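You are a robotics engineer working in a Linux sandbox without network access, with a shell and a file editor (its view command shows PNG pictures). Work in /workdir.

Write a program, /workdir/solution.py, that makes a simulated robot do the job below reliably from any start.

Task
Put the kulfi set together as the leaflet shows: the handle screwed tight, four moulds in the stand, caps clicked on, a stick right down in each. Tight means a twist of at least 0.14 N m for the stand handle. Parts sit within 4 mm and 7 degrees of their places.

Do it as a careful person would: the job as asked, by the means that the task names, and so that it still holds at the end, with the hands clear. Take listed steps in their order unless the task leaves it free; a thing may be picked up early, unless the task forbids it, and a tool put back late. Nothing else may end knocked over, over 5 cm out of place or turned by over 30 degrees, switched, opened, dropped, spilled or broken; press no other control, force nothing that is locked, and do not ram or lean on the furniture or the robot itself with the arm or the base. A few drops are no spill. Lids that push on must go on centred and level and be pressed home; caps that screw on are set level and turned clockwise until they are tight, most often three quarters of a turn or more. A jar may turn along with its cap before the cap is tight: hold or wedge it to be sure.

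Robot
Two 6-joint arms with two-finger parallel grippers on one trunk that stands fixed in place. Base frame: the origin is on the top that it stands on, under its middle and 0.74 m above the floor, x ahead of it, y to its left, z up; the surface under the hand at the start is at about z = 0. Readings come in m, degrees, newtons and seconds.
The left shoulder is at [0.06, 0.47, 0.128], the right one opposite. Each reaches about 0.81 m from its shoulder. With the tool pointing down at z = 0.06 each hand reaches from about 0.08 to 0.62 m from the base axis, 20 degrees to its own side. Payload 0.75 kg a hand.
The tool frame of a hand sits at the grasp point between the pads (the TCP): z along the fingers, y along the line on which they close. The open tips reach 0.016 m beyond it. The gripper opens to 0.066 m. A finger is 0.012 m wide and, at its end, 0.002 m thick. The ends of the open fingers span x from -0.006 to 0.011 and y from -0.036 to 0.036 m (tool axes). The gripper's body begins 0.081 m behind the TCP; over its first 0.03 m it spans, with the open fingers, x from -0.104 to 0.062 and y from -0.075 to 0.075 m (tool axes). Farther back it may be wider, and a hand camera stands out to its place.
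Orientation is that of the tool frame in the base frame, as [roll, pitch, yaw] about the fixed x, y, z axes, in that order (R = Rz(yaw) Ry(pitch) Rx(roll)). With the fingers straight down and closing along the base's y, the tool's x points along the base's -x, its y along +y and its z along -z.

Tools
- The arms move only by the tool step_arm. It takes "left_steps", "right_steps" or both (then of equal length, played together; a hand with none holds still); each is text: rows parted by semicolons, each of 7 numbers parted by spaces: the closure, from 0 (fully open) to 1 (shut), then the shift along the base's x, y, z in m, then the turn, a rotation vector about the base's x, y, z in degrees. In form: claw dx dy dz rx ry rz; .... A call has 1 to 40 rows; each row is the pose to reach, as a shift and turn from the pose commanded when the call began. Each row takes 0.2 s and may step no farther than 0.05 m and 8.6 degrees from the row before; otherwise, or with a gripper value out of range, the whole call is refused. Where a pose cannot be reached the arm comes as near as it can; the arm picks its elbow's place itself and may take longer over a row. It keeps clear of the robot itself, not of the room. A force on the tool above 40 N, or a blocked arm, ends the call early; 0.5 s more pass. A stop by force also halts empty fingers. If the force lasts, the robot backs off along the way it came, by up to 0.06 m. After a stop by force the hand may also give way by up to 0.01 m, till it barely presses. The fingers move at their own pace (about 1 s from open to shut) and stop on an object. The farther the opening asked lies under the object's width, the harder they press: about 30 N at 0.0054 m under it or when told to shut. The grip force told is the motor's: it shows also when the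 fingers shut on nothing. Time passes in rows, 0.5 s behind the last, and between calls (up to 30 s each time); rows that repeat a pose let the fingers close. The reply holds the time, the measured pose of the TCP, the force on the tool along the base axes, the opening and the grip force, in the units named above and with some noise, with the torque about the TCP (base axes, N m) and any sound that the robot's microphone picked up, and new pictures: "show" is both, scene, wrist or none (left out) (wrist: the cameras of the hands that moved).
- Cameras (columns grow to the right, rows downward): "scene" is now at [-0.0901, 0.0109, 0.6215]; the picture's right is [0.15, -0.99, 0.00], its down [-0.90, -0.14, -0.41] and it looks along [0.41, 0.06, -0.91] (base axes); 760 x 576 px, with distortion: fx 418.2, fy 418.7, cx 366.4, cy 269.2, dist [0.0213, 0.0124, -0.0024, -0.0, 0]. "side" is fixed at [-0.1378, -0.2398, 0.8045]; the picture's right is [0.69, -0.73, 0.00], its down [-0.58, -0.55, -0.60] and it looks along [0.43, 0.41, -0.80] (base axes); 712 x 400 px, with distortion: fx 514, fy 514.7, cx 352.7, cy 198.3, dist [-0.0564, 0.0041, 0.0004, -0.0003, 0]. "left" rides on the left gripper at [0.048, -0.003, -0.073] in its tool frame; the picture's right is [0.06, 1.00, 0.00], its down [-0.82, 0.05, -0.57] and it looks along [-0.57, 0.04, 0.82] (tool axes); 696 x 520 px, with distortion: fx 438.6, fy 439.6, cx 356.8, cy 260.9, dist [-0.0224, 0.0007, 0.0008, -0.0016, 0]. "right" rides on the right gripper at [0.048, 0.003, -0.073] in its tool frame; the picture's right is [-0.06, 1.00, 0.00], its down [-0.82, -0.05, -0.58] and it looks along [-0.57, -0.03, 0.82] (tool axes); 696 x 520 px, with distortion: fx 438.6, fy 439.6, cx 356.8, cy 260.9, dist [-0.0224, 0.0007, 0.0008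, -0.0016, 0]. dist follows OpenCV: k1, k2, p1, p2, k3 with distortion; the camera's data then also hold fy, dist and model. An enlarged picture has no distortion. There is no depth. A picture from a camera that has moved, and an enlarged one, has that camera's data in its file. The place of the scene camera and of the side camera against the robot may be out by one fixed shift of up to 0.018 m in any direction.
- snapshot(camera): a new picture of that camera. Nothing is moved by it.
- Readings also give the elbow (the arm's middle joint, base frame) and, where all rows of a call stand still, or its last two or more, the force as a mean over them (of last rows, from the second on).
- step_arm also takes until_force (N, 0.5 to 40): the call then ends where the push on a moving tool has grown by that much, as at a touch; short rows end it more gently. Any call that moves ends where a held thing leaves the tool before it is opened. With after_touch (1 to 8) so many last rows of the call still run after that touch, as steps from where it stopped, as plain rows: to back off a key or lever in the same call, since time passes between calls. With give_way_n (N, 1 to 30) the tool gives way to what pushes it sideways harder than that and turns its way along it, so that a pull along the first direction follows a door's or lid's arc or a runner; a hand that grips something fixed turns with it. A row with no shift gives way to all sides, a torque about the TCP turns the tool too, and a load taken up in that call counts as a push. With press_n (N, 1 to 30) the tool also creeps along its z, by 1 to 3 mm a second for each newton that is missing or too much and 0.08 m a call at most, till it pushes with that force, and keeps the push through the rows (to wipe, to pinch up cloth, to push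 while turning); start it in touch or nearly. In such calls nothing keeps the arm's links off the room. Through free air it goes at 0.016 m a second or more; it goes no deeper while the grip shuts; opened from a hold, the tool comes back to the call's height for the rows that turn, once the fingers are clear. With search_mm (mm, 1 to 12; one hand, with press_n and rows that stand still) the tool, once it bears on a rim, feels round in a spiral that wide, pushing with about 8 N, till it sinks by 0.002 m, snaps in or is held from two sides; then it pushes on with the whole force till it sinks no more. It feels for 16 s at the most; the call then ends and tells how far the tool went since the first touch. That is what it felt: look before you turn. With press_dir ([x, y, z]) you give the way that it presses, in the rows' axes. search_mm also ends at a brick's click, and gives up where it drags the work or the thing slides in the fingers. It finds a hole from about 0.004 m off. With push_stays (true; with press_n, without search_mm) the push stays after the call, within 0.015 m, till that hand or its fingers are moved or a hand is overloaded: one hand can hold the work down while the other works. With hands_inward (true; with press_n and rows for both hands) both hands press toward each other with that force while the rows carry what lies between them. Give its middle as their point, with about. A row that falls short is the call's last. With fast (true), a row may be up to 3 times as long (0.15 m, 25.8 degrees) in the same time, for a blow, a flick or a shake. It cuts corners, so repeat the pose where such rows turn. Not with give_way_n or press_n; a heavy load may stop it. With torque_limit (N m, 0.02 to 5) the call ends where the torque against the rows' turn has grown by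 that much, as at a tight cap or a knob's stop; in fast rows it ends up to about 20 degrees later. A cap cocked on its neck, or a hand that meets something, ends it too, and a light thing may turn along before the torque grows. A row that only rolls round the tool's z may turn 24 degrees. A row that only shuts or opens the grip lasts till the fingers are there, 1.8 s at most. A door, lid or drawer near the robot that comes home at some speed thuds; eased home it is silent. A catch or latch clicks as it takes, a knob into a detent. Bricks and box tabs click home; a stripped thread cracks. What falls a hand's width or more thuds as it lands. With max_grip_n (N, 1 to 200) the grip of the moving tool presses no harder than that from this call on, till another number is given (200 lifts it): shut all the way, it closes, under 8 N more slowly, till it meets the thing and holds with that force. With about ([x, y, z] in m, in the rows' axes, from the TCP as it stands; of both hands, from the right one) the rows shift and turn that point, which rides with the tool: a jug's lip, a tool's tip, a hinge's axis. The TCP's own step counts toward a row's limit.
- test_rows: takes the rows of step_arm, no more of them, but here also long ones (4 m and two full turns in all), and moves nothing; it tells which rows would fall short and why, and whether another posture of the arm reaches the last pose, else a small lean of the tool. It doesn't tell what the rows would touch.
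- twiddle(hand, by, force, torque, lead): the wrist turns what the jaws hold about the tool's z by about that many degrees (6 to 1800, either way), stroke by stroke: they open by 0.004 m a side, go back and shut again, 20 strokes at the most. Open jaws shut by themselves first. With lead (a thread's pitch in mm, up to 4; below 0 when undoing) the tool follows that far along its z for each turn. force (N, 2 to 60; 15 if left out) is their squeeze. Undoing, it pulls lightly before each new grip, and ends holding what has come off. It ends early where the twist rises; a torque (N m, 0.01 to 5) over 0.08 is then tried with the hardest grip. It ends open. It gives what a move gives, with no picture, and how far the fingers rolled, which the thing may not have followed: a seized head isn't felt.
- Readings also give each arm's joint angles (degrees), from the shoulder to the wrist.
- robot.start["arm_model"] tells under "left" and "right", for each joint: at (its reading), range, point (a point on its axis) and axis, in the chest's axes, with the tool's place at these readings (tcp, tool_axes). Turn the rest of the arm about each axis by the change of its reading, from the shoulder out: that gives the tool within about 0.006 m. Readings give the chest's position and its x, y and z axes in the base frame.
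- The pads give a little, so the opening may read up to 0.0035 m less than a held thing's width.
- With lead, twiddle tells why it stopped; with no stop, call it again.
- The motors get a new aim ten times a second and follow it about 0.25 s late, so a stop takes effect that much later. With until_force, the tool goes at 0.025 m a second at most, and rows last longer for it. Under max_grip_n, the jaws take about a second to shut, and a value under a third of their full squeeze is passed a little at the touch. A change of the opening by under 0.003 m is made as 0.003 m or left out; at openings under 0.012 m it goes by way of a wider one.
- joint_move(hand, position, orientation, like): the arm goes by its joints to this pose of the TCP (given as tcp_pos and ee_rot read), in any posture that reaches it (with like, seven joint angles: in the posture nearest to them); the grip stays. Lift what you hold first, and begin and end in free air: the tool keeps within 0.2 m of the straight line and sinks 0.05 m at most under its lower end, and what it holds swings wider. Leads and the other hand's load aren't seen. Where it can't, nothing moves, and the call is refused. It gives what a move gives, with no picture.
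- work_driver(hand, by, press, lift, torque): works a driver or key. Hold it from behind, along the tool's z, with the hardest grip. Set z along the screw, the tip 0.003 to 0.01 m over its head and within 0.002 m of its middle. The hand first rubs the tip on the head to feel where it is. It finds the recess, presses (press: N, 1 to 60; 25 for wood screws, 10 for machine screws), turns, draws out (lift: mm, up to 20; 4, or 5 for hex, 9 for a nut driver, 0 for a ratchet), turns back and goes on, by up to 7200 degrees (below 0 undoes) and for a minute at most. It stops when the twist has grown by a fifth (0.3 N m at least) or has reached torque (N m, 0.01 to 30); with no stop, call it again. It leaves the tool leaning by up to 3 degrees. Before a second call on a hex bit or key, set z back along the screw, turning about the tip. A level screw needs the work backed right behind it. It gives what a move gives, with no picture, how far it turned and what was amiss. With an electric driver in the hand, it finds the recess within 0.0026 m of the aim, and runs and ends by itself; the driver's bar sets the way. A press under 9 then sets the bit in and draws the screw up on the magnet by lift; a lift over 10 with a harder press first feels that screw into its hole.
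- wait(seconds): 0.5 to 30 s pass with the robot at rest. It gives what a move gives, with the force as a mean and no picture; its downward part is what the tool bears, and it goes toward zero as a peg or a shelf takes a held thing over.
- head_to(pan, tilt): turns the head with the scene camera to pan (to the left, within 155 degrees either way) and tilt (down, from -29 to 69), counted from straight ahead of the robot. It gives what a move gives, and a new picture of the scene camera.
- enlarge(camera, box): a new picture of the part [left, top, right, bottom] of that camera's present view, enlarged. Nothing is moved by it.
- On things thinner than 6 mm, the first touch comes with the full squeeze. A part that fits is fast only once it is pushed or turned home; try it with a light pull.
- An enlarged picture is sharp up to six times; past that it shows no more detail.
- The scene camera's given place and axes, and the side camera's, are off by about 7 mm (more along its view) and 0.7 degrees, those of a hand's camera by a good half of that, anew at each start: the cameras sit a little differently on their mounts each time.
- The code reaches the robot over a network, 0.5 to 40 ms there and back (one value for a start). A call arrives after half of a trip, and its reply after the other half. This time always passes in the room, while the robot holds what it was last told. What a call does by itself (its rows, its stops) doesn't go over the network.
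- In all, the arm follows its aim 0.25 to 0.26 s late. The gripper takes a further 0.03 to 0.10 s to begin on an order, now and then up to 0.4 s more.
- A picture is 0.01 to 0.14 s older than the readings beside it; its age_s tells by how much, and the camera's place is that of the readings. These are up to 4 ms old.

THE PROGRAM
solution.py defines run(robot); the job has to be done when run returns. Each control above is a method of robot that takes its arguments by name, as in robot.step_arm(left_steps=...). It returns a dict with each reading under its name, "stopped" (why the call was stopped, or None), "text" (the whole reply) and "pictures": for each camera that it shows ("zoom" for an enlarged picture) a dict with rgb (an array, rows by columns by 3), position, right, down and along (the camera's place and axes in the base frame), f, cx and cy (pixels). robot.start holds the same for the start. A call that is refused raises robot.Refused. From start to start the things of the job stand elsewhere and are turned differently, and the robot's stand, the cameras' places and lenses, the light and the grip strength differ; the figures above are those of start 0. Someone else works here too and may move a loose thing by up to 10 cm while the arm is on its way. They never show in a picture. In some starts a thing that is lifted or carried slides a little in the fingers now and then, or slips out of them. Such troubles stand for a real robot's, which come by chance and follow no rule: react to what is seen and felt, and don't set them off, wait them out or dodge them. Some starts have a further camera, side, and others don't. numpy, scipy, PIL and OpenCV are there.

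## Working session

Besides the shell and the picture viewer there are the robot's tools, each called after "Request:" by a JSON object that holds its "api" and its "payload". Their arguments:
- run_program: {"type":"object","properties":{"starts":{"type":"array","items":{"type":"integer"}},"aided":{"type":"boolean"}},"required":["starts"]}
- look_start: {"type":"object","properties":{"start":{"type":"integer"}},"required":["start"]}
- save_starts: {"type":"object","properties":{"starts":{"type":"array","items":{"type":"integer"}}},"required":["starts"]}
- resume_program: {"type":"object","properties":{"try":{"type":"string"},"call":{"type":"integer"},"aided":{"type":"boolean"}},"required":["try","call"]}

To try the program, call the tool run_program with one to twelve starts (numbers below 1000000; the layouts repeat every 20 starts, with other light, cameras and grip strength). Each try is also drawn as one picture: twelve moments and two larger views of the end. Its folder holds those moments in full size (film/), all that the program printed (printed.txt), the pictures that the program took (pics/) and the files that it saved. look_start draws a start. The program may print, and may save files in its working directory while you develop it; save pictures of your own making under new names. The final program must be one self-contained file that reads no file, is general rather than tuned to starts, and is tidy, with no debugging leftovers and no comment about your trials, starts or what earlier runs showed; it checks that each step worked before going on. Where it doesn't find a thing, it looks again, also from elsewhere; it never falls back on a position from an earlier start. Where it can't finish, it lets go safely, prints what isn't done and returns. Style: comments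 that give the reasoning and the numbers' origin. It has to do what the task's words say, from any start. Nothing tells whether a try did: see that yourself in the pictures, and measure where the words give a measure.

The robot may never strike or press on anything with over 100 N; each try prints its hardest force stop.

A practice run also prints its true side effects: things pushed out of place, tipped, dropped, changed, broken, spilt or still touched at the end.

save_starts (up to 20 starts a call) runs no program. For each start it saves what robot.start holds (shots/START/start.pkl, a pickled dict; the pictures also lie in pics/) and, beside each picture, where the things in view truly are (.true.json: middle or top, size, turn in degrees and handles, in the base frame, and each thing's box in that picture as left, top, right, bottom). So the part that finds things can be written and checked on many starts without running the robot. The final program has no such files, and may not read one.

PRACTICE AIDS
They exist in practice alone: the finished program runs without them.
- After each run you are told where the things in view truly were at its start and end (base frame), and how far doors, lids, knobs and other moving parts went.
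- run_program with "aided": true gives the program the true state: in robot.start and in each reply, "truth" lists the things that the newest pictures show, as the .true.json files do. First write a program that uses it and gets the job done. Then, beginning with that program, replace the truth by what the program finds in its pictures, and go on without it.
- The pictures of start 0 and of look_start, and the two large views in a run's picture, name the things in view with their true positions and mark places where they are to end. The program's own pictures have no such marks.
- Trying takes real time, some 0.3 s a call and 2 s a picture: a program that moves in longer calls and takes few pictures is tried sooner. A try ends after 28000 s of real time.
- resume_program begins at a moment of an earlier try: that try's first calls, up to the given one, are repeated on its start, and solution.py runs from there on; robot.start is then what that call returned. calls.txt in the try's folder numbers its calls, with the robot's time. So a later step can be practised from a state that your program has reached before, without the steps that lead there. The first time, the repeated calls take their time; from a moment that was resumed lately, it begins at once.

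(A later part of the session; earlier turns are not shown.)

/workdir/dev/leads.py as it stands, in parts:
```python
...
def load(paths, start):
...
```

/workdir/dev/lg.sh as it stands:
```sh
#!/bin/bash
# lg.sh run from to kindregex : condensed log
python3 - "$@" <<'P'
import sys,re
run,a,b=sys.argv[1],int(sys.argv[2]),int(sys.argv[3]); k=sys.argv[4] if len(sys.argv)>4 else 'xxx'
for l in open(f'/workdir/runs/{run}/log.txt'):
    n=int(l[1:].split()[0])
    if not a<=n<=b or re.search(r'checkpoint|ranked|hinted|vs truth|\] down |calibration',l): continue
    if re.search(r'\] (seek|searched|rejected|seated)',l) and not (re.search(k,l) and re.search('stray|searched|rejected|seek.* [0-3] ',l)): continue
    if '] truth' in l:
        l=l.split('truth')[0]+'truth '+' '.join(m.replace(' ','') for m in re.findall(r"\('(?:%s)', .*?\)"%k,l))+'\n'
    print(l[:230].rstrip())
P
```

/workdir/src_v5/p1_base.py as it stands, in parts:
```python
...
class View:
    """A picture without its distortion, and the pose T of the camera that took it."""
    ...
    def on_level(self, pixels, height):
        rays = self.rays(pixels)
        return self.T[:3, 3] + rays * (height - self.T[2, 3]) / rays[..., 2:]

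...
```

```bash
cd /workdir; grep -E "ranked stand|seated stick|seek stick" runs/027_start255/log.txt | sed -n '1,200p' | awk -F'[][ ]' '$2>560 && $2<870' | cut -c1-170
```

```text
[586 969s] ranked stand 0.78/1207 (300.1,67.1,-0.4) z(-0.4,-0.0,1.00)
[586 969s] seated stick 2 0.82 [ 0.5 -2.1 -0.3]mm [-2.2 -0.7  0.2]deg
[586 969s] seek stick (261.1,-229.7,4.1) z(0.0,-0.1,1.00) None 
[586 969s] seek stick (217.0,-230.9,3.8) z(-0.2,0.1,1.00) None 
[586 969s] seek stick (283.8,-45.7,1.5) z(7.0,46.2,0.58) None stray
[625 1048s] ranked stand 0.78/1207 (300.0,67.1,-0.4) z(-0.4,-0.0,1.00)
[625 1048s] seated stick 2 0.82 [ 0.4 -1.8 -0.2]mm [-2.1 -0.6  0.1]deg
[625 1048s] seek stick (215.9,-230.9,4.1) z(0.0,-0.2,1.00) None 
[625 1048s] seek stick (261.4,-229.9,3.9) z(-2.8,-3.2,1.00) None 
[625 1048s] seek stick (270.5,-102.3,2.2) z(3.0,55.3,0.26) None stray
[685 1153s] ranked stand 0.77/1229 (300.2,67.1,-0.6) z(-0.3,0.0,1.00)
[685 1153s] seated stick 2 0.79 [ 0.6 -2.2 -0.5]mm [-2.2 -0.9  0.2]deg
[685 1153s] seated stick 3 0.83 [ 0.3 -1.5 -0.4]mm [-1.8 -0.5  0.1]deg
[685 1153s] seek stick (261.2,-100.2,19.3) z(14.1,55.3,-0.09) None stray
[685 1153s] seek stick (243.3,-29.1,0.5) z(17.0,22.3,0.87) None stray
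[722 1241s] ranked stand 0.77/1229 (300.2,67.1,-0.5) z(-0.4,-0.0,1.00)
[722 1241s] seated stick 2 0.49 [-0.7  1.8  0.4]mm [1.8 0.9 0.1]deg
[722 1241s] seated stick 3 0.79 [ 0.6 -2.2 -0.5]mm [-2.2 -0.8  0.2]deg
[722 1241s] seek stick (267.2,16.9,124.7) z(-9.9,-19.5,-0.92) None stray
[722 1241s] seek stick (295.9,33.4,6.0) z(-13.9,-55.4,0.08) None stray
[758 1311s] ranked stand 0.77/1230 (300.1,67.1,-0.4) z(-0.4,-0.0,1.00)
[758 1311s] seated stick 2 0.45 [-0.6  1.5  0.4]mm [1.6 0.8 0.1]deg
[758 1311s] seated stick 3 0.81 [ 0.5 -2.1 -0.5]mm [-2.2 -0.8  0.1]deg
[758 1311s] seek stick (267.2,17.0,124.8) z(-10.0,-19.5,-0.92) None stray
[758 1311s] seek stick (296.5,33.2,4.9) z(-14.2,-55.3,0.09) None stray
[826 1425s] ranked stand 0.77/1230 (300.2,67.1,-0.6) z(-0.4,0.0,1.00)
[826 1425s] seated stick 2 0.46 [-0.6  1.9  0.3]mm [1.8 0.7 0.1]deg
[826 1425s] seated stick 3 0.81 [ 0.5 -2.1 -0.5]mm [-2.2 -0.8  0.1]deg
[826 1425s] seek stick (243.5,-29.3,0.4) z(10.1,19.7,0.92) None stray
[835 1444s] ranked stand 0.77/1230 (300.3,67.1,-0.7) z(-0.4,0.1,1.00)
[835 1444s] seated stick 2 0.46 [-0.8  2.4  0.3]mm [2.  0.8 0.1]deg
[835 1444s] seated stick 3 0.79 [ 0.6 -2.2 -0.5]mm [-2.2 -0.9  0.1]deg
[835 1444s] seek stick (243.5,-29.4,0.4) z(10.1,19.7,0.92) None stray
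[844 1465s] ranked stand 0.77/1230 (300.2,67.1,-0.5) z(-0.4,0.0,1.00)
[844 1465s] seated stick 2 0.45 [-0.5  1.6  0.2]mm [1.7 0.6 0. ]deg
[844 1465s] seated stick 3 0.81 [ 0.6 -2.2 -0.5]mm [-2.2 -0.9  0.2]deg
[844 1465s] seek stick (243.6,-29.3,0.3) z(10.1,19.7,0.92) None stray
[853 1484s] ranked stand 0.77/1228 (300.3,67.2,-0.7) z(-0.4,0.0,1.00)
[853 1484s] seated stick 2 0.39 [-0.2  0.8 -0.2]mm [ 1.5  0.3 -0. ]deg
[853 1484s] seated stick 3 0.79 [ 0.6 -2.1 -0.5]mm [-2.2 -0.8  0.2]deg
[853 1484s] seek stick (243.6,-29.4,0.3) z(10.1,19.7,0.92) None stray
[853 1484s] seek stick (334.6,27.7,7.9) z(-1.1,2.4,1.00) 0 
[862 1503s] ranked stand 0.77/1232 (300.3,67.1,-0.7) z(-0.4,0.0,1.00)
[862 1503s] seated stick 3 0.42 [-0.7  2.   0.5]mm [1.7 0.8 0.2]deg
[862 1503s] seated stick 0 0.75 [ 0.3 -1.2 -0.4]mm [-1.1 -0.5  0.9]deg
[862 1503s] seek stick (243.6,-29.4,0.3) z(10.1,19.7,0.92) None stray
[862 1503s] seek stick (334.6,27.9,7.9) z(-1.1,2.2,1.00) 1 
```

```bash
cd /workdir; n=$(grep -n DROP runs/027_start139/log.txt | head -1 | sed 's/.*\[//; s/ .*//'); bash dev/lg.sh 027_start139 $((n-2)) 1300 stick | grep -v "sight\|cap by head\|in hand\|stick by head\|landed" | cut -c1-190; grep -n "blocked" runs/027_start139/detail.txt | cut -c1-400
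```

```text
[510 874s] DROP stick (365.2,-225.3,79.6) z(-0.3,-0.6,1.00)
[512 877s] TROUBLE drill
[513 877s] truth ('stick',[216,-230,72],0,-90.0) ('stick',[261,-230,72],0,-90.0) ('stick',[304,-229,72],2,-90.0) ('stick',[310,-267,6],90,91.0)
[522 885s] seek stick (251.7,-267.8,6.9) z(57.3,1.5,-0.01) None stray
[529 906s] examined stick 0.77 (251.7,-267.8,6.9) z(57.3,1.5,-0.01) (253.0,-270.7,1.3) z(57.2,2.4,0.01) [ 0.3204 -0.2679  0.002 ]
[530 906s] truth ('stick',[216,-230,72],0,-90.0) ('stick',[261,-230,72],0,-90.0) ('stick',[304,-229,72],2,-90.0) ('stick',[310,-267,6],90,91.0)
[530 906s] PLAN stick 0.6 (316.2,-230.1,2.7) z(-1.8,0.5,1.00) right 45 3
[538 933s] gripped stick 0.0036 [-0.2  0.7 -0.5]mm [ 0.2 -0.1  0.1]deg
[541 936s] DROP stick (316.4,-227.1,69.9) z(-1.7,0.5,1.00)
[543 938s] TROUBLE drill
[544 938s] truth ('stick',[215,-230,72],0,-90.0) ('stick',[260,-230,72],0,-90.0) ('stick',[294,-240,91],15,-89.0) ('stick',[310,-267,6],90,91.0)
[553 946s] seek stick (253.7,-270.0,1.8) z(57.3,1.8,0.01) None stray
[553 946s] seek stick (395.8,-324.6,2.1) z(-34.5,31.8,0.57) None stray
[560 971s] examined stick 0.77 (253.7,-270.0,1.8) z(57.3,1.8,0.01) (261.3,-269.7,-0.9) z(57.3,1.3,0.00) [ 0.3288 -0.2681 -0.0006]
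[561 971s] truth ('stick',[215,-230,72],0,-90.0) ('stick',[260,-230,72],0,-90.0) ('stick',[294,-240,91],15,-89.0) ('stick',[310,-267,6],90,91.0)
[567 985s] examined stick 0.6 (395.8,-324.6,2.1) z(-34.5,31.8,0.57) (305.2,-258.8,135.8) z(23.6,-9.5,-0.90) [ 0.333  -0.27    0.0753]
[568 985s] truth ('stick',[215,-230,72],0,-90.0) ('stick',[260,-230,72],0,-90.0) ('stick',[294,-240,91],15,-89.0) ('stick',[310,-267,6],90,91.0)
[568 985s] TROUBLE what looked like a stick is none
[569 985s] truth ('stick',[215,-230,72],0,-90.0) ('stick',[260,-230,72],0,-90.0) ('stick',[294,-240,91],15,-89.0) ('stick',[310,-267,6],90,91.0)
[577 997s] seek stick (254.3,-267.8,-1.5) z(57.3,1.9,0.01) None stray
[577 997s] rejected stick (396.2,-325.2,2.3) z(-34.5,32.0,0.57)
[577 997s] rejected stick (396.2,-325.2,2.3) z(-34.5,32.0,0.57)
[577 997s] rejected stick (395.6,-324.4,2.1) z(-34.5,31.8,0.57)
[577 997s] rejected stick (394.5,-322.6,2.1) z(-34.5,31.6,0.58)
[577 997s] seek stick (373.8,-296.5,5.4) z(-25.6,12.1,0.87) None stray
[584 1014s] examined stick 0.76 (254.3,-267.8,-1.5) z(57.3,1.9,0.01) (402.2,-266.4,-1.3) z(-57.3,-1.9,-0.00) [ 0.3347 -0.2687 -0.0016]
[585 1014s] truth ('stick',[215,-230,72],0,-90.0) ('stick',[260,-230,72],0,-90.0) ('stick',[294,-240,91],15,-89.0) ('stick',[310,-267,6],90,91.0)
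[591 1029s] examined stick 0.61 (373.8,-296.5,5.4) z(-25.6,12.1,0.87) (371.5,-285.8,-10.6) z(-21.6,4.7,0.92) [ 0.346  -0.2803  0.0517]
[592 1029s] truth ('stick',[215,-230,72],0,-90.0) ('stick',[260,-230,72],0,-90.0) ('stick',[294,-240,91],15,-89.0) ('stick',[310,-267,6],90,91.0)
[592 1029s] TROUBLE what looked like a stick is none
[593 1029s] truth ('stick',[215,-230,72],0,-90.0) ('stick',[260,-230,72],0,-90.0) ('stick',[294,-240,91],15,-89.0) ('stick',[310,-267,6],90,91.0)
[601 1042s] rejected stick (373.8,-296.5,5.4) z(-25.5,12.1,0.87)
[601 1042s] rejected stick (310.4,-277.8,5.6) z(20.1,20.7,0.86)
[601 1042s] rejected stick (451.5,-276.8,7.4) z(-55.3,5.3,0.25)
[601 1042s] rejected stick (318.6,-279.1,5.0) z(18.8,21.4,0.87)
[601 1042s] rejected stick (321.7,-280.5,4.6) z(17.3,22.2,0.87)
[601 1042s] seek stick (399.1,-328.7,2.5) z(-34.8,45.5,0.00) None stray
[601 1042s] rejected stick (373.8,-296.5,5.4) z(-25.5,12.1,0.87)
[601 1042s] seek stick (407.7,-341.6,6.5) z(-36.6,41.4,0.26) None stray
[608 1066s] examined stick 0.81 (399.1,-328.7,2.5) z(-34.8,45.5,0.00) (291.0,-252.2,155.5) z(10.6,9.9,-0.97) [ 0.3035 -0.2406  0.0902]
[609 1066s] truth ('stick',[215,-230,72],0,-90.0) ('stick',[260,-230,72],0,-90.0) ('stick',[294,-240,91],15,-89.0) ('stick',[310,-267,6],90,91.0)
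[615 1082s] examined stick 0.71 (407.7,-341.6,6.5) z(-36.6,41.4,0.26) (277.1,-240.8,175.6) z(22.0,-8.8,-0.91) [ 0.303  -0.2512  0.1141]
[616 1082s] truth ('stick',[215,-230,72],0,-90.0) ('stick',[260,-230,72],0,-90.0) ('stick',[294,-240,91],15,-89.0) ('stick',[310,-267,6],90,91.0)
[616 1082s] PLAN stick 0.7 (224.1,-230.2,4.1) z(-0.0,-0.2,1.00) right 45 3
[626 1110s] gripped stick 0.0036 [ 0.8 -1.3 -1. ]mm [-0.2 -0.2 -0.5]deg
[645 1138s] placed [-0.4 -1.8  0.3]mm [ -0.3   0.5 120.3]deg
[645 1138s] PLAN stick 1.1 (328.8,-261.5,52.6) z(-22.0,8.8,0.91) right 45 2
[653 1156s] gripped stick 0.0 [-0.4  0.9 -0.8]mm [ 0.1 -0.   0.1]deg
[654 1157s] TROUBLE the fingers closed to 0 mm on the stick
[655 1157s] truth ('stick',[311,27,76],2,30.0) ('stick',[260,-230,72],0,-90.0) ('stick',[294,-240,91],14,-89.0) ('stick',[310,-267,6],90,91.0)
[664 1166s] seek stick (290.9,-251.9,155.3) z(10.7,9.8,-0.97) None stray
[664 1166s] rejected stick (286.6,-277.6,5.7) z(44.9,13.6,0.57)
[664 1166s] rejected stick (360.2,-272.1,5.6) z(-54.9,5.6,0.27)
[664 1166s] rejected stick (317.4,-277.6,4.8) z(19.4,20.6,0.87)
[664 1166s] rejected stick (313.6,-276.7,5.3) z(20.8,20.2,0.86)
[664 1166s] rejected stick (317.9,-277.8,4.6) z(19.3,20.7,0.87)
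[664 1166s] rejected stick (323.7,-272.9,6.1) z(-45.1,13.5,0.57)
[664 1166s] rejected stick (262.6,-273.0,6.1) z(45.4,11.3,0.58)
[664 1166s] rejected stick (403.2,-279.5,5.3) z(-18.4,22.0,0.87)
[664 1166s] rejected stick (405.1,-279.1,5.5) z(-19.6,21.6,0.86)
[664 1166s] rejected stick (393.3,-273.7,6.4) z(-55.2,3.8,0.26)
[671 1185s] examined stick 0.81 (290.9,-251.9,155.3) z(10.7,9.8,-0.97) (315.5,-229.7,24.8) z(-10.5,-9.6,0.97) [ 0.3031 -0.241   0.0902]
[672 1185s] truth ('stick',[311,27,76],2,30.0) ('stick',[260,-230,72],0,-90.0) ('stick',[294,-240,91],14,-89.0) ('stick',[310,-267,6],90,91.0)
[672 1185s] PLAN stick 1.0 (315.5,-229.7,24.8) z(-10.5,-9.6,0.97) right 45 2
[680 1206s] gripped stick 0.0034 [ 0.8 -0.4 -1.7]mm [ 0.3 -0.1 -0.4]deg
[683 1211s] DROP stick (326.7,-104.7,136.0) z(-4.4,0.2,1.00)
[685 1214s] TROUBLE drill
[686 1214s] truth ('stick',[311,27,76],2,30.0) ('stick',[259,-231,72],0,-90.0) ('stick',[238,-82,11],86,-106.0) ('stick',[308,-267,6],90,91.0)
[695 1222s] seek stick (311.0,-100.8,5.2) z(-55.2,15.2,0.01) None stray
[695 1222s] seek stick (182.7,-65.4,4.2) z(26.9,-8.0,0.87) None stray
[702 1245s] examined stick 0.8 (311.0,-100.8,5.2) z(-55.2,15.2,0.01) (310.4,-100.8,2.6) z(-55.2,15.0,0.06) [ 0.2454 -0.0832  0.0069]
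[703 1245s] truth ('stick',[311,27,76],2,30.0) ('stick',[259,-231,72],0,-90.0) ('stick',[238,-82,11],86,-106.0) ('stick',[308,-267,6],90,91.0)
[709 1265s] examined stick 0.79 (182.7,-65.4,4.2) z(26.9,-8.0,0.87) (180.4,-65.4,11.3) z(55.2,-14.9,-0.07) [ 0.2454 -0.083   0.0066]
[710 1265s] truth ('stick',[311,27,76],2,30.0) ('stick',[259,-231,72],0,-90.0) ('stick',[238,-82,11],86,-106.0) ('stick',[308,-267,6],90,91.0)
[710 1265s] PLAN stick 0.9 (268.6,-231.2,3.9) z(-0.2,0.0,1.00) right 45 2
[718 1287s] gripped stick 0.0034 [ 0.5 -0.  -0.6]mm [-0.   0.2 -0.4]deg
[738 1313s] placed [0.3 0.  0.1]mm [-0.5  1.  -9.4]deg
[738 1313s] PLAN stick 4.1 (310.4,-100.8,2.6) z(-55.2,15.0,0.06) left 90 1
[746 1337s] TROUBLE the stick is not where it was
[747 1337s] truth ('stick',[311,27,76],2,30.0) ('stick',[249,63,76],1,-101.0) ('stick',[238,-82,11],86,-106.0) ('stick',[308,-267,6],90,91.0)
[757 1349s] seek stick (309.2,-100.2,3.2) z(-55.2,15.1,0.06) None stray
[757 1349s] seek stick (285.9,-280.3,5.8) z(44.5,14.5,0.58) None stray
[764 1368s] examined stick 0.79 (309.2,-100.2,3.2) z(-55.2,15.1,0.06) (310.6,-100.8,4.3) z(-55.1,15.1,0.08) [ 0.2457 -0.083   0.0095]
[765 1368s] truth ('stick',[311,27,76],2,30.0) ('stick',[249,63,76],1,-101.0) ('stick',[238,-82,11],86,-106.0) ('stick',[308,-267,6],90,91.0)
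[771 1383s] examined stick 0.54 (285.9,-280.3,5.8) z(44.5,14.5,0.58) (306.4,-286.9,-11.7) z(21.9,20.6,0.85) [ 0.3322 -0.2627  0.0458]
[772 1383s] truth ('stick',[311,27,76],2,30.0) ('stick',[249,63,76],1,-101.0) ('stick',[238,-82,11],86,-106.0) ('stick',[308,-267,6],90,91.0)
[772 1383s] TROUBLE what looked like a stick is none
[773 1383s] truth ('stick',[311,27,76],2,30.0) ('stick',[249,63,76],1,-101.0) ('stick',[238,-82,11],86,-106.0) ('stick',[308,-267,6],90,91.0)
[781 1394s] rejected stick (283.5,-279.7,7.3) z(44.8,14.4,0.57)
[781 1394s] seek stick (310.8,-100.7,4.2) z(-55.1,15.1,0.08) None stray
[781 1394s] rejected stick (283.5,-279.7,7.3) z(44.8,14.4,0.57)
[781 1394s] rejected stick (286.4,-280.3,5.7) z(44.5,14.5,0.58)
[781 1394s] seek stick (182.5,-65.5,3.9) z(26.7,-7.6,0.87) None stray
[788 1414s] examined stick 0.7 (310.8,-100.7,4.2) z(-55.1,15.1,0.08) (301.7,-98.3,2.5) z(-55.2,15.0,0.04) [ 0.2366 -0.0806  0.0054]
[789 1414s] truth ('stick',[311,27,76],2,30.0) ('stick',[249,63,76],1,-101.0) ('stick',[238,-82,11],86,-106.0) ('stick',[308,-267,6],90,91.0)
[795 1431s] examined stick 0.8 (182.5,-65.5,3.9) z(26.7,-7.6,0.87) (311.1,-100.9,5.1) z(-55.1,15.1,0.07) [ 0.2462 -0.0831  0.0098]
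[796 1431s] truth ('stick',[311,27,76],2,30.0) ('stick',[249,63,76],1,-101.0) ('stick',[238,-82,11],86,-106.0) ('stick',[308,-267,6],90,91.0)
[796 1431s] PLAN stick 3.1 (311.1,-100.9,5.1) z(-55.1,15.1,0.07) left 90 1
[810 1468s] gripped stick 0.0036 [ 1.  -0.7  1.4]mm [-0.3 -0.5 -0.6]deg
[828 1496s] placed [ 0.2 -3.1  0.2]mm [ 0.2 -1.  60. ]deg
[828 1496s] PLAN stick 11.8 (171.6,-62.9,8.3) z(55.2,-15.0,-0.04) right 65 0
[833 1515s] TROUBLE the stick is not where it was
[834 1515s] truth ('stick',[311,27,76],2,30.0) ('stick',[249,63,76],2,-101.0) ('stick',[285,125,76],2,-28.0) ('stick',[308,-267,6],90,91.0)
[842 1521s] rejected stick (286.2,-280.3,5.8) z(44.5,14.6,0.58)
[842 1521s] seek stick (265.5,-279.6,6.3) z(44.7,14.1,0.58) None stray
[849 1540s] examined stick 0.76 (265.5,-279.6,6.3) z(44.7,14.1,0.58) (249.8,-271.3,5.1) z(57.1,-2.3,0.07) [ 0.3171 -0.274   0.0097]
[850 1540s] truth ('stick',[311,27,76],2,30.0) ('stick',[249,63,76],2,-101.0) ('stick',[285,125,76],2,-28.0) ('stick',[308,-267,6],90,91.0)
[850 1540s] PLAN stick 10.0 (249.8,-271.3,5.1) z(57.1,-2.3,0.07) right 65 0
[860 1563s] gripped stick 0.0 [ 1.3 -1.7  1.4]mm [ 0.  -0.4 -0.3]deg
[861 1565s] TROUBLE the fingers closed to 0 mm on the stick
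[862 1565s] truth ('stick',[311,27,76],2,30.0) ('stick',[249,63,76],2,-101.0) ('stick',[285,125,76],2,-28.0) ('stick',[308,-266,6],90,91.0)
[871 1571s] rejected stick (251.8,-279.3,5.7) z(57.0,2.3,0.09)
[871 1571s] rejected stick (251.8,-279.3,5.7) z(57.0,2.3,0.09)
[871 1571s] rejected stick (285.8,-279.3,5.8) z(44.6,14.6,0.57)
[871 1571s] rejected stick (290.3,-279.0,6.5) z(54.7,7.2,0.27)
[871 1571s] rejected stick (265.2,-278.8,6.1) z(44.7,14.2,0.57)
[871 1571s] rejected stick (314.1,-279.3,5.5) z(19.6,21.5,0.86)
[871 1571s] rejected stick (277.9,-279.1,5.8) z(20.0,21.2,0.86)
[871 1571s] rejected stick (316.7,-279.5,5.1) z(18.7,21.6,0.87)
[871 1571s] rejected stick (319.1,-279.8,4.8) z(17.7,21.8,0.87)
[871 1571s] rejected stick (313.5,-278.6,6.6) z(57.3,0.5,0.00)
[871 1571s] rejected stick (314.0,-278.9,6.3) z(57.3,0.6,0.00)
[871 1571s] rejected stick (243.1,-277.3,6.4) z(45.2,13.3,0.57)
[871 1571s] rejected stick (314.6,-278.9,6.3) z(57.3,0.8,0.01)
[871 1571s] rejected stick (248.4,-274.1,3.7) z(19.3,18.8,0.88)
[884 1613s] rejected stick (482.2,150.2,1.4) z(-0.8,29.0,0.86)
[907 1686s] rejected stick (471.8,84.1,1.7) z(4.2,29.4,0.86)
[931 1755s] TROUBLE a stick is nowhere to be seen
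[932 1755s] truth ('stick',[311,27,76],2,30.0) ('stick',[249,63,76],2,-101.0) ('stick',[285,125,76],2,-28.0) ('stick',[308,-267,6],90,91.0)
[953 1802s] seek stick (476.8,133.2,1.2) z(-2.9,28.7,0.86) None stray
[959 1818s] examined stick 0.63 (476.8,133.2,1.2) z(-2.9,28.7,0.86) (474.5,179.7,26.2) z(16.9,-46.8,-0.50) [ 0.4943  0.1245 -0.0073]
[960 1818s] truth ('stick',[311,27,76],2,30.0) ('stick',[249,63,76],2,-101.0) ('stick',[285,125,76],2,-28.0) ('stick',[308,-267,6],90,91.0)
[960 1818s] TROUBLE what looked like a stick is none
[961 1818s] truth ('stick',[311,27,76],2,30.0) ('stick',[249,63,76],2,-101.0) ('stick',[285,125,76],2,-28.0) ('stick',[308,-267,6],90,91.0)
[973 1847s] seek stick (316.5,144.2,2.0) z(9.5,-54.6,0.26) None stray
[979 1861s] examined stick 0.66 (316.5,144.2,2.0) z(9.5,-54.6,0.26) (332.9,15.0,13.3) z(-9.7,56.0,-0.13) [0.3214 0.081  0.0045]
[980 1861s] truth ('stick',[311,27,76],2,30.0) ('stick',[249,63,76],2,-101.0) ('stick',[285,125,76],2,-28.0) ('stick',[308,-267,6],90,91.0)
[980 1861s] TROUBLE what looked like a stick is none
[981 1861s] truth ('stick',[311,27,76],2,30.0) ('stick',[249,63,76],2,-101.0) ('stick',[285,125,76],2,-28.0) ('stick',[308,-267,6],90,91.0)
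[989 1873s] rejected stick (317.3,144.6,2.6) z(7.8,-55.1,0.24)
[1050 2056s] TROUBLE a stick is nowhere to be seen
[1051 2056s] truth ('stick',[311,27,76],2,30.0) ('stick',[249,63,76],2,-101.0) ('stick',[285,125,76],2,-28.0) ('stick',[308,-267,6],90,91.0)
[1114 2241s] seek stick (453.7,162.5,0.7) z(17.4,-42.4,0.60) None stray
[1122 2259s] examined stick 0.52 (453.7,162.5,0.7) z(17.4,-42.4,0.60) (598.3,239.8,9.1) z(-49.4,-29.0,-0.02) [0.54   0.2057 0.0077]
[1123 2259s] truth ('stick',[311,27,76],2,30.0) ('stick',[249,63,76],2,-101.0) ('stick',[285,125,76],2,-28.0) ('stick',[308,-267,6],90,91.0)
[1123 2259s] TROUBLE what looked like a stick is none
[1124 2259s] truth ('stick',[311,27,76],2,30.0) ('stick',[249,63,76],2,-101.0) ('stick',[285,125,76],2,-28.0) ('stick',[308,-267,6],90,91.0)
[1171 2379s] seek stick (491.3,137.5,1.1) z(4.0,28.8,0.86) None stray
[1177 2394s] examined stick 0.63 (491.3,137.5,1.1) z(4.0,28.8,0.86) (503.3,197.6,115.9) z(-7.6,-8.3,-0.98) [0.4944 0.1879 0.0497]
[1178 2394s] truth ('stick',[311,27,76],2,30.0) ('stick',[249,63,76],2,-101.0) ('stick',[285,125,76],2,-28.0) ('stick',[308,-267,6],90,91.0)
[1178 2394s] TROUBLE what looked like a stick is none
[1179 2394s] truth ('stick',[311,27,76],2,30.0) ('stick',[249,63,76],2,-101.0) ('stick',[285,125,76],2,-28.0) ('stick',[308,-267,6],90,91.0)
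[1191 2421s] seek stick (240.3,-53.7,2.5) z(54.8,7.4,0.26) None stray
[1199 2445s] examined stick 0.58 (240.3,-53.7,2.5) z(54.8,7.4,0.26) (322.5,3.5,125.2) z(9.3,-25.0,-0.89) [ 0.3335 -0.0259  0.0655]
[1200 2445s] truth ('stick',[311,27,76],2,30.0) ('stick',[249,63,76],2,-101.0) ('stick',[285,125,76],2,-28.0) ('stick',[308,-267,6],90,91.0)
[1200 2445s] TROUBLE what looked like a stick is none
[1201 2445s] truth ('stick',[311,27,76],2,30.0) ('stick',[249,63,76],2,-101.0) ('stick',[285,125,76],2,-28.0) ('stick',[308,-267,6],90,91.0)
[1209 2458s] rejected stick (236.7,-53.0,2.1) z(55.3,1.8,0.26)
[1209 2458s] rejected stick (236.7,-53.0,2.1) z(55.3,1.8,0.26)
[1261 2627s] TROUBLE the right arm was stopped: stopped in row 33 (right hand): the arm was blocked (forearm on something outside); the commanded pose is now the measured one
[1262 2627s] truth ('stick',[311,27,76],2,30.0) ('stick',[249,63,76],2,-101.0) ('stick',[285,125,76],2,-28.0) ('stick',[308,-267,6],90,91.0)
[1283 2673s] seek stick (484.4,112.4,1.1) z(1.6,28.5,0.87) None stray
[1289 2688s] examined stick 0.68 (484.4,112.4,1.1) z(1.6,28.5,0.87) (566.2,40.6,17.4) z(-34.3,43.4,0.26) [0.5257 0.0917 0.035 ]
[1290 2688s] truth ('stick',[311,27,76],2,30.0) ('stick',[249,63,76],2,-101.0) ('stick',[285,125,76],2,-28.0) ('stick',[308,-267,6],90,91.0)
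[1290 2688s] TROUBLE what looked like a stick is none
[1291 2688s] truth ('stick',[311,27,76],2,30.0) ('stick',[249,63,76],2,-101.0) ('stick',[285,125,76],2,-28.0) ('stick',[308,-267,6],90,91.0)
1261:1261 2626.7 step_arm {'right_steps': 33} stopped in row 33 (right hand): the arm was blocked (forearm on something outside); the commanded pose is now the measured one [0.2982, -0.5792, 0.1571] [0.1, 0.5, -3.1] [-0.1, 0.06, -0.13] 0.0657 ['the right forearm leant on something, up to 37 N', 'hardest press of base, trunk or arm so far: 31 N', 'stops so far: 1', 'stopped in row 33 (right hand): 
```

```bash
cd /workdir; sed -n '1252,1264p' runs/027_start139/detail.txt | cut -c1-330; ls runs/027_start139/pics | awk -F_ '$1>1245 && $1<1275'; python - <<'P'
import pickle
f=open('/workdir/runs/027_start139/all.pkl','rb'); n=0
while True:
    try: name,k,r=pickle.load(f)
    except EOFError: break
    n+=1
    if n in (1257,1258,1259,1260,1261): print(n,name,[r.get(x) for x in ('right_tcp_pos','right_ee_rot','right_joint angles','right_elbow','left_tcp_pos','left_elbow')]); 
    if n==1261: print(r['text'])
P
```

```text
1252 2594.9 step_arm {'right_steps': 3}  [0.1911, -0.2966, 0.1849] [3.7, 4.1, 2.3] [-0.14, 0.03, -0.11] 0.0657 []
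1253 2594.9 snapshot {'camera': 'right'}  
1254 2603.9 step_arm {'right_steps': 25}  [0.2816, -0.5252, 0.2809] [-2.9, 0.9, -5.3] [0.05, -0.11, 0.12] 0.0657 []
1255 2604.6 joint_move {'hand': 'right', 'position': [0.28214177925647194, -0.5252726907896408, 0.2851801874449642], 'orientation': [177.95176855003845, -1.4122714724968415, 166.21970413343234], 'like': [-15.710275656447866, -22.644508968817963, 0.0, 101.72918430571076, 2.0471968243962406, 102.38811495347058, -1.4912001258246577
1256 2610.0 step_arm {'left_steps': 24}  [0.2043, 0.4716, 0.1931] [3.3, 2.1, 3.6] [0.01, 0.11, 0.08] 0.0659 []
1257 2611.2 step_arm {'left_steps': 3}  [0.2042, 0.4715, 0.1928] [3.1, 1.9, 3.4] [0.08, 0.11, 0.09] 0.0659 []
1258 2611.2 snapshot {'camera': 'left'}  
1259 2619.0 step_arm {'left_steps': 24}  [0.2876, 0.5304, 0.2821] [-4.7, -1.8, -5.0] [-0.02, -0.08, -0.11] 0.0659 []
1260 2619.8 joint_move {'hand': 'left', 'position': [0.28802029686923286, 0.5305401818782223, 0.2866121764609346], 'orientation': [179.72634690568586, 0.8716520619600445, -163.621317560833], 'like': [-14.608674662062633, -22.76657283790932, 0.0, 101.51616308706149, -0.30545082620631286, 100.38748070135516, 1.71475264931754]}  [0
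1261 2626.7 step_arm {'right_steps': 33} stopped in row 33 (right hand): the arm was blocked (forearm on something outside); the commanded pose is now the measured one [0.2982, -0.5792, 0.1571] [0.1, 0.5, -3.1] [-0.1, 0.06, -0.13] 0.0657 ['the right forearm leant on something, up to 37 N', 'hardest press of base, trunk or arm so
1262 2626.7 snapshot {'camera': 'scene'}  
1263 2633.4 step_arm {'right_steps': 30}  [0.2813, -0.5247, 0.2818] [0.8, -1.0, -4.5] [0.03, -0.12, -0.08] 0.0657 ['hardest press of base, trunk or arm so far: 31 N', 'stops so far: 1']
1264 2634.1 joint_move {'hand': 'right', 'position': [0.2817373647424475, -0.5246985900404154, 0.2861900838905659], 'orientation': [177.55491488817808, -1.644892456662901, 166.51147291207565], 'like': [-15.925496529144354, -22.546058742417856, 0.0, 101.46914706860915, 2.4335771612969124, 102.81311396098029, -1.8980492462797256]}
1249_right.json
1249_right.png
1252_right.json
1252_right.png
1253_scene.json
1253_scene.png
1254_scene.json
1254_scene.png
1257_zoom.json
1257_zoom.png
1258_zoom.json
1258_zoom.png
1259_zoom.json
1259_zoom.png
1260_zoom.json
1260_zoom.png
1261_zoom.json
1261_zoom.png
1262_zoom.json
1262_zoom.png
1263_scene.json
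1263_scene.png
1266_left.json
1266_left.png
1269_left.json
1269_left.png
1272_left.json
1272_left.png
1257 step_arm [[0.2817, -0.5254, 0.2813], [177.8, -2.3, 166.1], [-15.9, -22.3, 0.0, 102.2, 2.2, 102.5, -1.5], [0.0039, -0.4539, 0.4279], [0.2042, 0.4715, 0.1928], [-0.1032, 0.4461, 0.386]]
1258 snapshot [None, None, None, None, None, None]
1259 step_arm [[0.2817, -0.5255, 0.2813], [177.8, -2.3, 166.1], [-15.9, -22.3, 0.0, 102.2, 2.2, 102.5, -1.5], [0.0039, -0.4539, 0.4279], [0.2876, 0.5304, 0.2821], [0.0028, 0.4551, 0.4281]]
1260 joint_move [[0.2817, -0.5255, 0.2813], [177.8, -2.3, 166.1], [-15.9, -22.3, 0.0, 102.2, 2.2, 102.5, -1.5], [0.0039, -0.4539, 0.4279], [0.2873, 0.5311, 0.2823], [0.0028, 0.4551, 0.4281]]
1261 step_arm [[0.2982, -0.5792, 0.1571], [-125.7, -23.1, -8.3], [-57.2, 0.3, 0.0, 122.7, 45.2, 95.4, 107.1], [0.0932, -0.521, 0.428], [0.2876, 0.5311, 0.2826], [0.0028, 0.4551, 0.4281]]
time_s: 2626.7
left_tcp_pos: [0.2876, 0.5311, 0.2826]
left_ee_rot: [179.5, 0.0, -163.5]
left_contact_force: [0.6, -0.1, 1.3]
left_ft_torque: [-0.03, 0.12, 0.03]
left_gripper_width: 0.0659
left_gripper_force: 0.1
left_joint angles: [-14.6, -22.4, 0.0, 102.0, -0.5, 100.5, 1.8]
left_elbow: [0.0028, 0.4551, 0.4281]
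right_tcp_pos: [0.2982, -0.5792, 0.1571]
right_ee_rot: [-125.7, -23.1, -8.3]
right_contact_force: [0.1, 0.5, -3.1]
right_ft_torque: [-0.1, 0.06, -0.13]
right_gripper_width: 0.0657
right_gripper_force: 0.2
right_joint angles: [-57.2, 0.3, 0.0, 122.7, 45.2, 95.4, 107.1]
right_elbow: [0.0932, -0.521, 0.428]
right joints allow a turn about the tool's z of: [60.0, -280.0]
the right forearm leant on something, up to 37 N
chest position: [-0.0001, 0.0, 0.1281]
chest axes: [[1.0, -0.0001, 0.0], [0.0001, 1.0, 0.0], [0.0, 0.0, 1.0]]
head pan, tilt: [0.0, 51.9]
hardest press of base, trunk or arm so far: 31 N
stops so far: 1
stopped in row 33 (right hand): the arm was blocked (forearm on something outside); the commanded pose is now the measured one
```

```bash
cd /workdir; python - <<'P'
import cv2,glob,numpy as np
a=cv2.imread('/workdir/runs/027_start139/pics/1253_scene.png')
ims=[a]
for r in ('026_start241','026_start245','026_start242'):
    f=sorted(glob.glob(f'/workdir/runs/{r}/pics/*_scene.png'),key=lambda s:int(s.split('/')[-1].split('_')[0]))
    ims.append(cv2.resize(cv2.imread(f[1]),a.shape[1::-1]))
cv2.imwrite('m.png',np.vstack([np.hstack(ims[:2]),np.hstack(ims[2:])]))
P
cat runs/027_start139/pics/1253_scene.json
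```

```text
{"position": [-0.0687, -0.0001, 0.641], "right": [-0.0006, -1.0, 0.0], "down": [-0.7873, 0.0004, -0.6166], "along": [0.6166, -0.0003, -0.7873], "f": 321.8, "cx": 366.4, "cy": 269.2, "fy": 322.3, "dist": [0.0213, 0.0124, -0.0024, -0.0, 0], "model": "radial", "age_s": 0.018}
```

View /workdir/m.png

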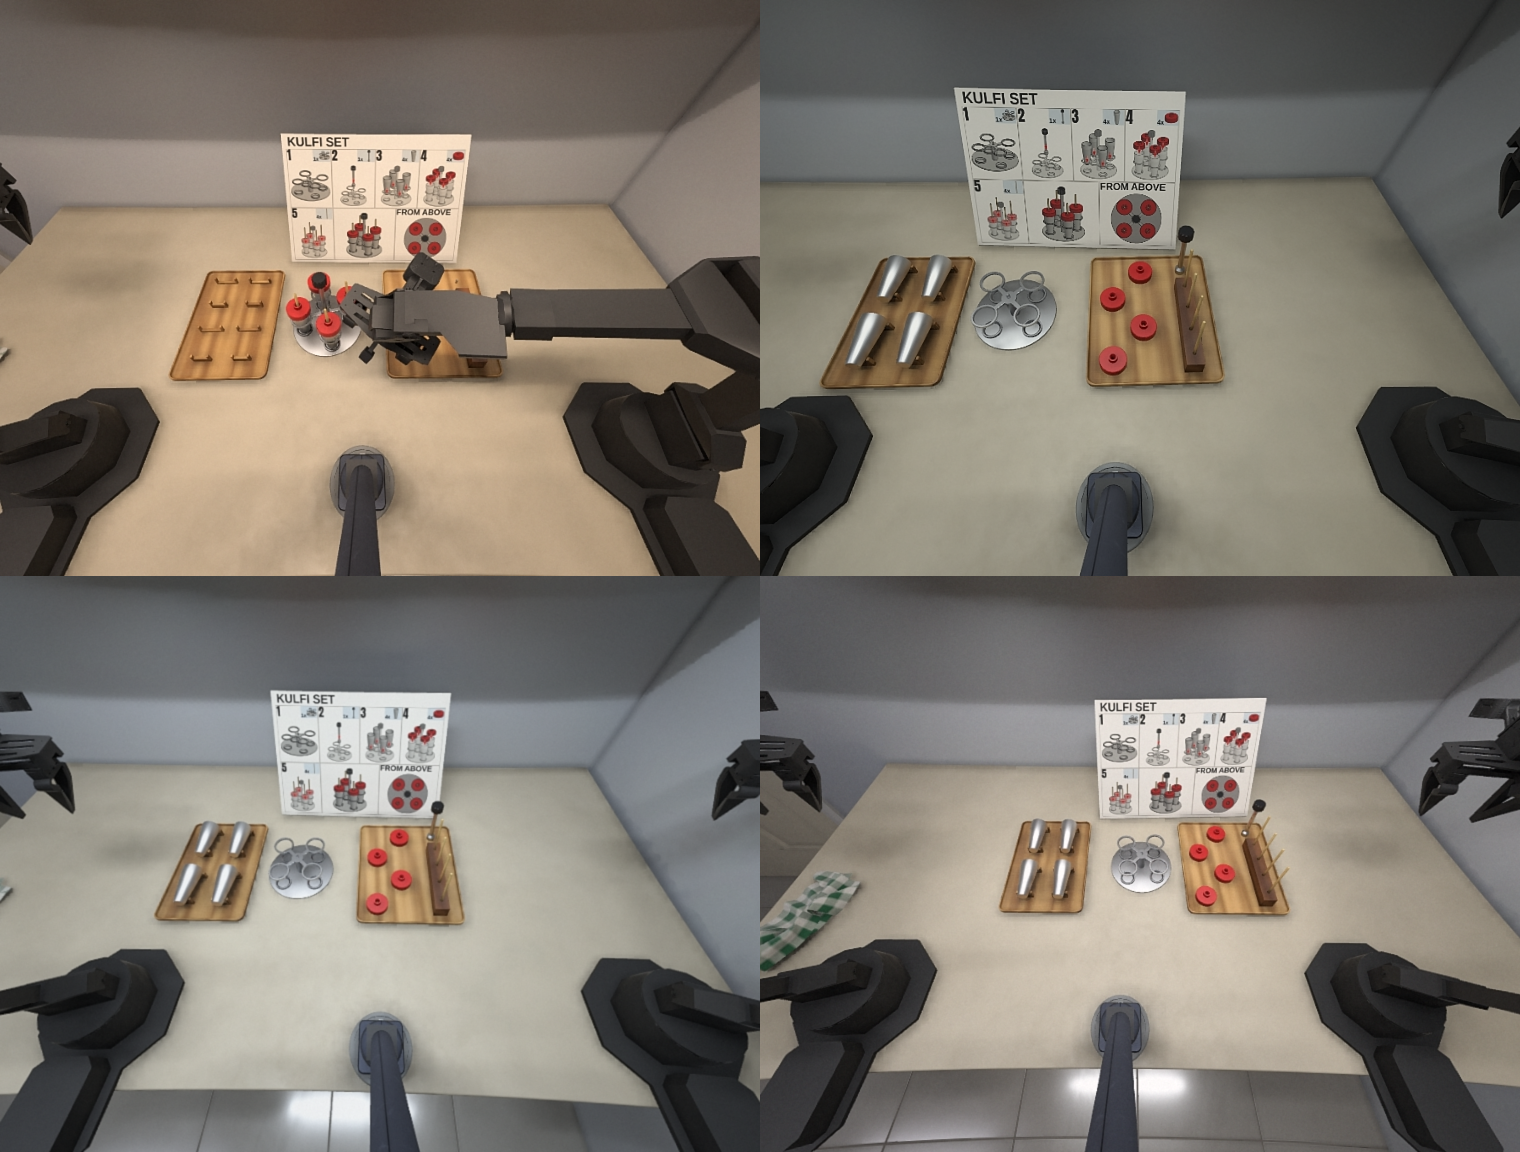

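```bash
cd /workdir; cat > dev/w1.py <<'P'
import sys; sys.path.insert(0,'/workdir/dev')
from harness import *
from PIL import Image
def load(p):
    d=json.load(open(p[:-4]+'.json')); d['rgb']=np.array(Image.open(p).convert('RGB')); return View(d)
def second_scene(r): return sorted(glob.glob(f'/workdir/runs/{r}/pics/*_scene.png'),key=lambda s:int(s.split('/')[-1].split('_')[0]))[1]
for p,px in (('/workdir/runs/027_start139/pics/1253_scene.png',[(610,206),(676,292),(62,207)]),(second_scene('026_start241'),[(1373-760,178),(1519-760,392)]),(second_scene('026_start245'),[(587,769-576),(759,1025-576)]),(second_scene('026_start242'),[(1380-760,769-576),(1519-760,957-576),(884-760,765-576)])):
    v=load(p); print(p, v.size, v.on_level(np.array(px,float),0).round(3).tolist())
P
python dev/w1.py; ls runs | tr '\n' ' '
```

```text
/workdir/runs/027_start139/pics/1253_scene.png [760 576] [[0.673, -0.729, 0.0], [0.364, -0.743, 0.0], [0.669, 0.907, 0.0]]
/workdir/runs/026_start241/pics/006_scene.png [760 576] [[0.732, -0.65, 0.0], [0.163, -0.672, 0.0]]
/workdir/runs/026_start245/pics/007_scene.png [760 576] [[0.732, -0.687, 0.0], [0.029, -0.692, 0.0]]
/workdir/runs/026_start242/pics/007_scene.png [760 576] [[0.756, -0.854, 0.0], [0.134, -0.823, 0.0], [0.777, 0.827, 0.0]]
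002_start0 003_start0 004_start0 005_start33 005_start48 005_start8 006_start0 007_start0 007_start9 008_start0 009_start0 010_start0 011_start0 012_start0 013_start0 014_start0 015_start0 016_start0 017_start0 018_start1 018_start11 018_start13 018_start16 018_start17 018_start18 018_start2 018_start8 019_start0 019_start2 020_start0 021_start0 022_start101 022_start103 022_start104 022_start105 022_start107 022_start111 022_start113 022_start118 023_start120 023_start121 023_start122 023_start123 023_start124 023_start125 023_start126 023_start127 023_start128 023_start129 023_start130 023_start131 024_start212 024_start214 024_start215 024_start216 024_start217 024_start219 025_start132 025_start133 025_start134 025_start135 025_start136 025_start137 025_start138 025_start139 025_start145 025_start147 026_start240 026_start241 026_start242 026_start243 026_start244 026_start245 026_start246 026_start247 027_start137 027_start139 027_start250 027_start251 027_start252 027_start253 027_start255 027_start257 
```

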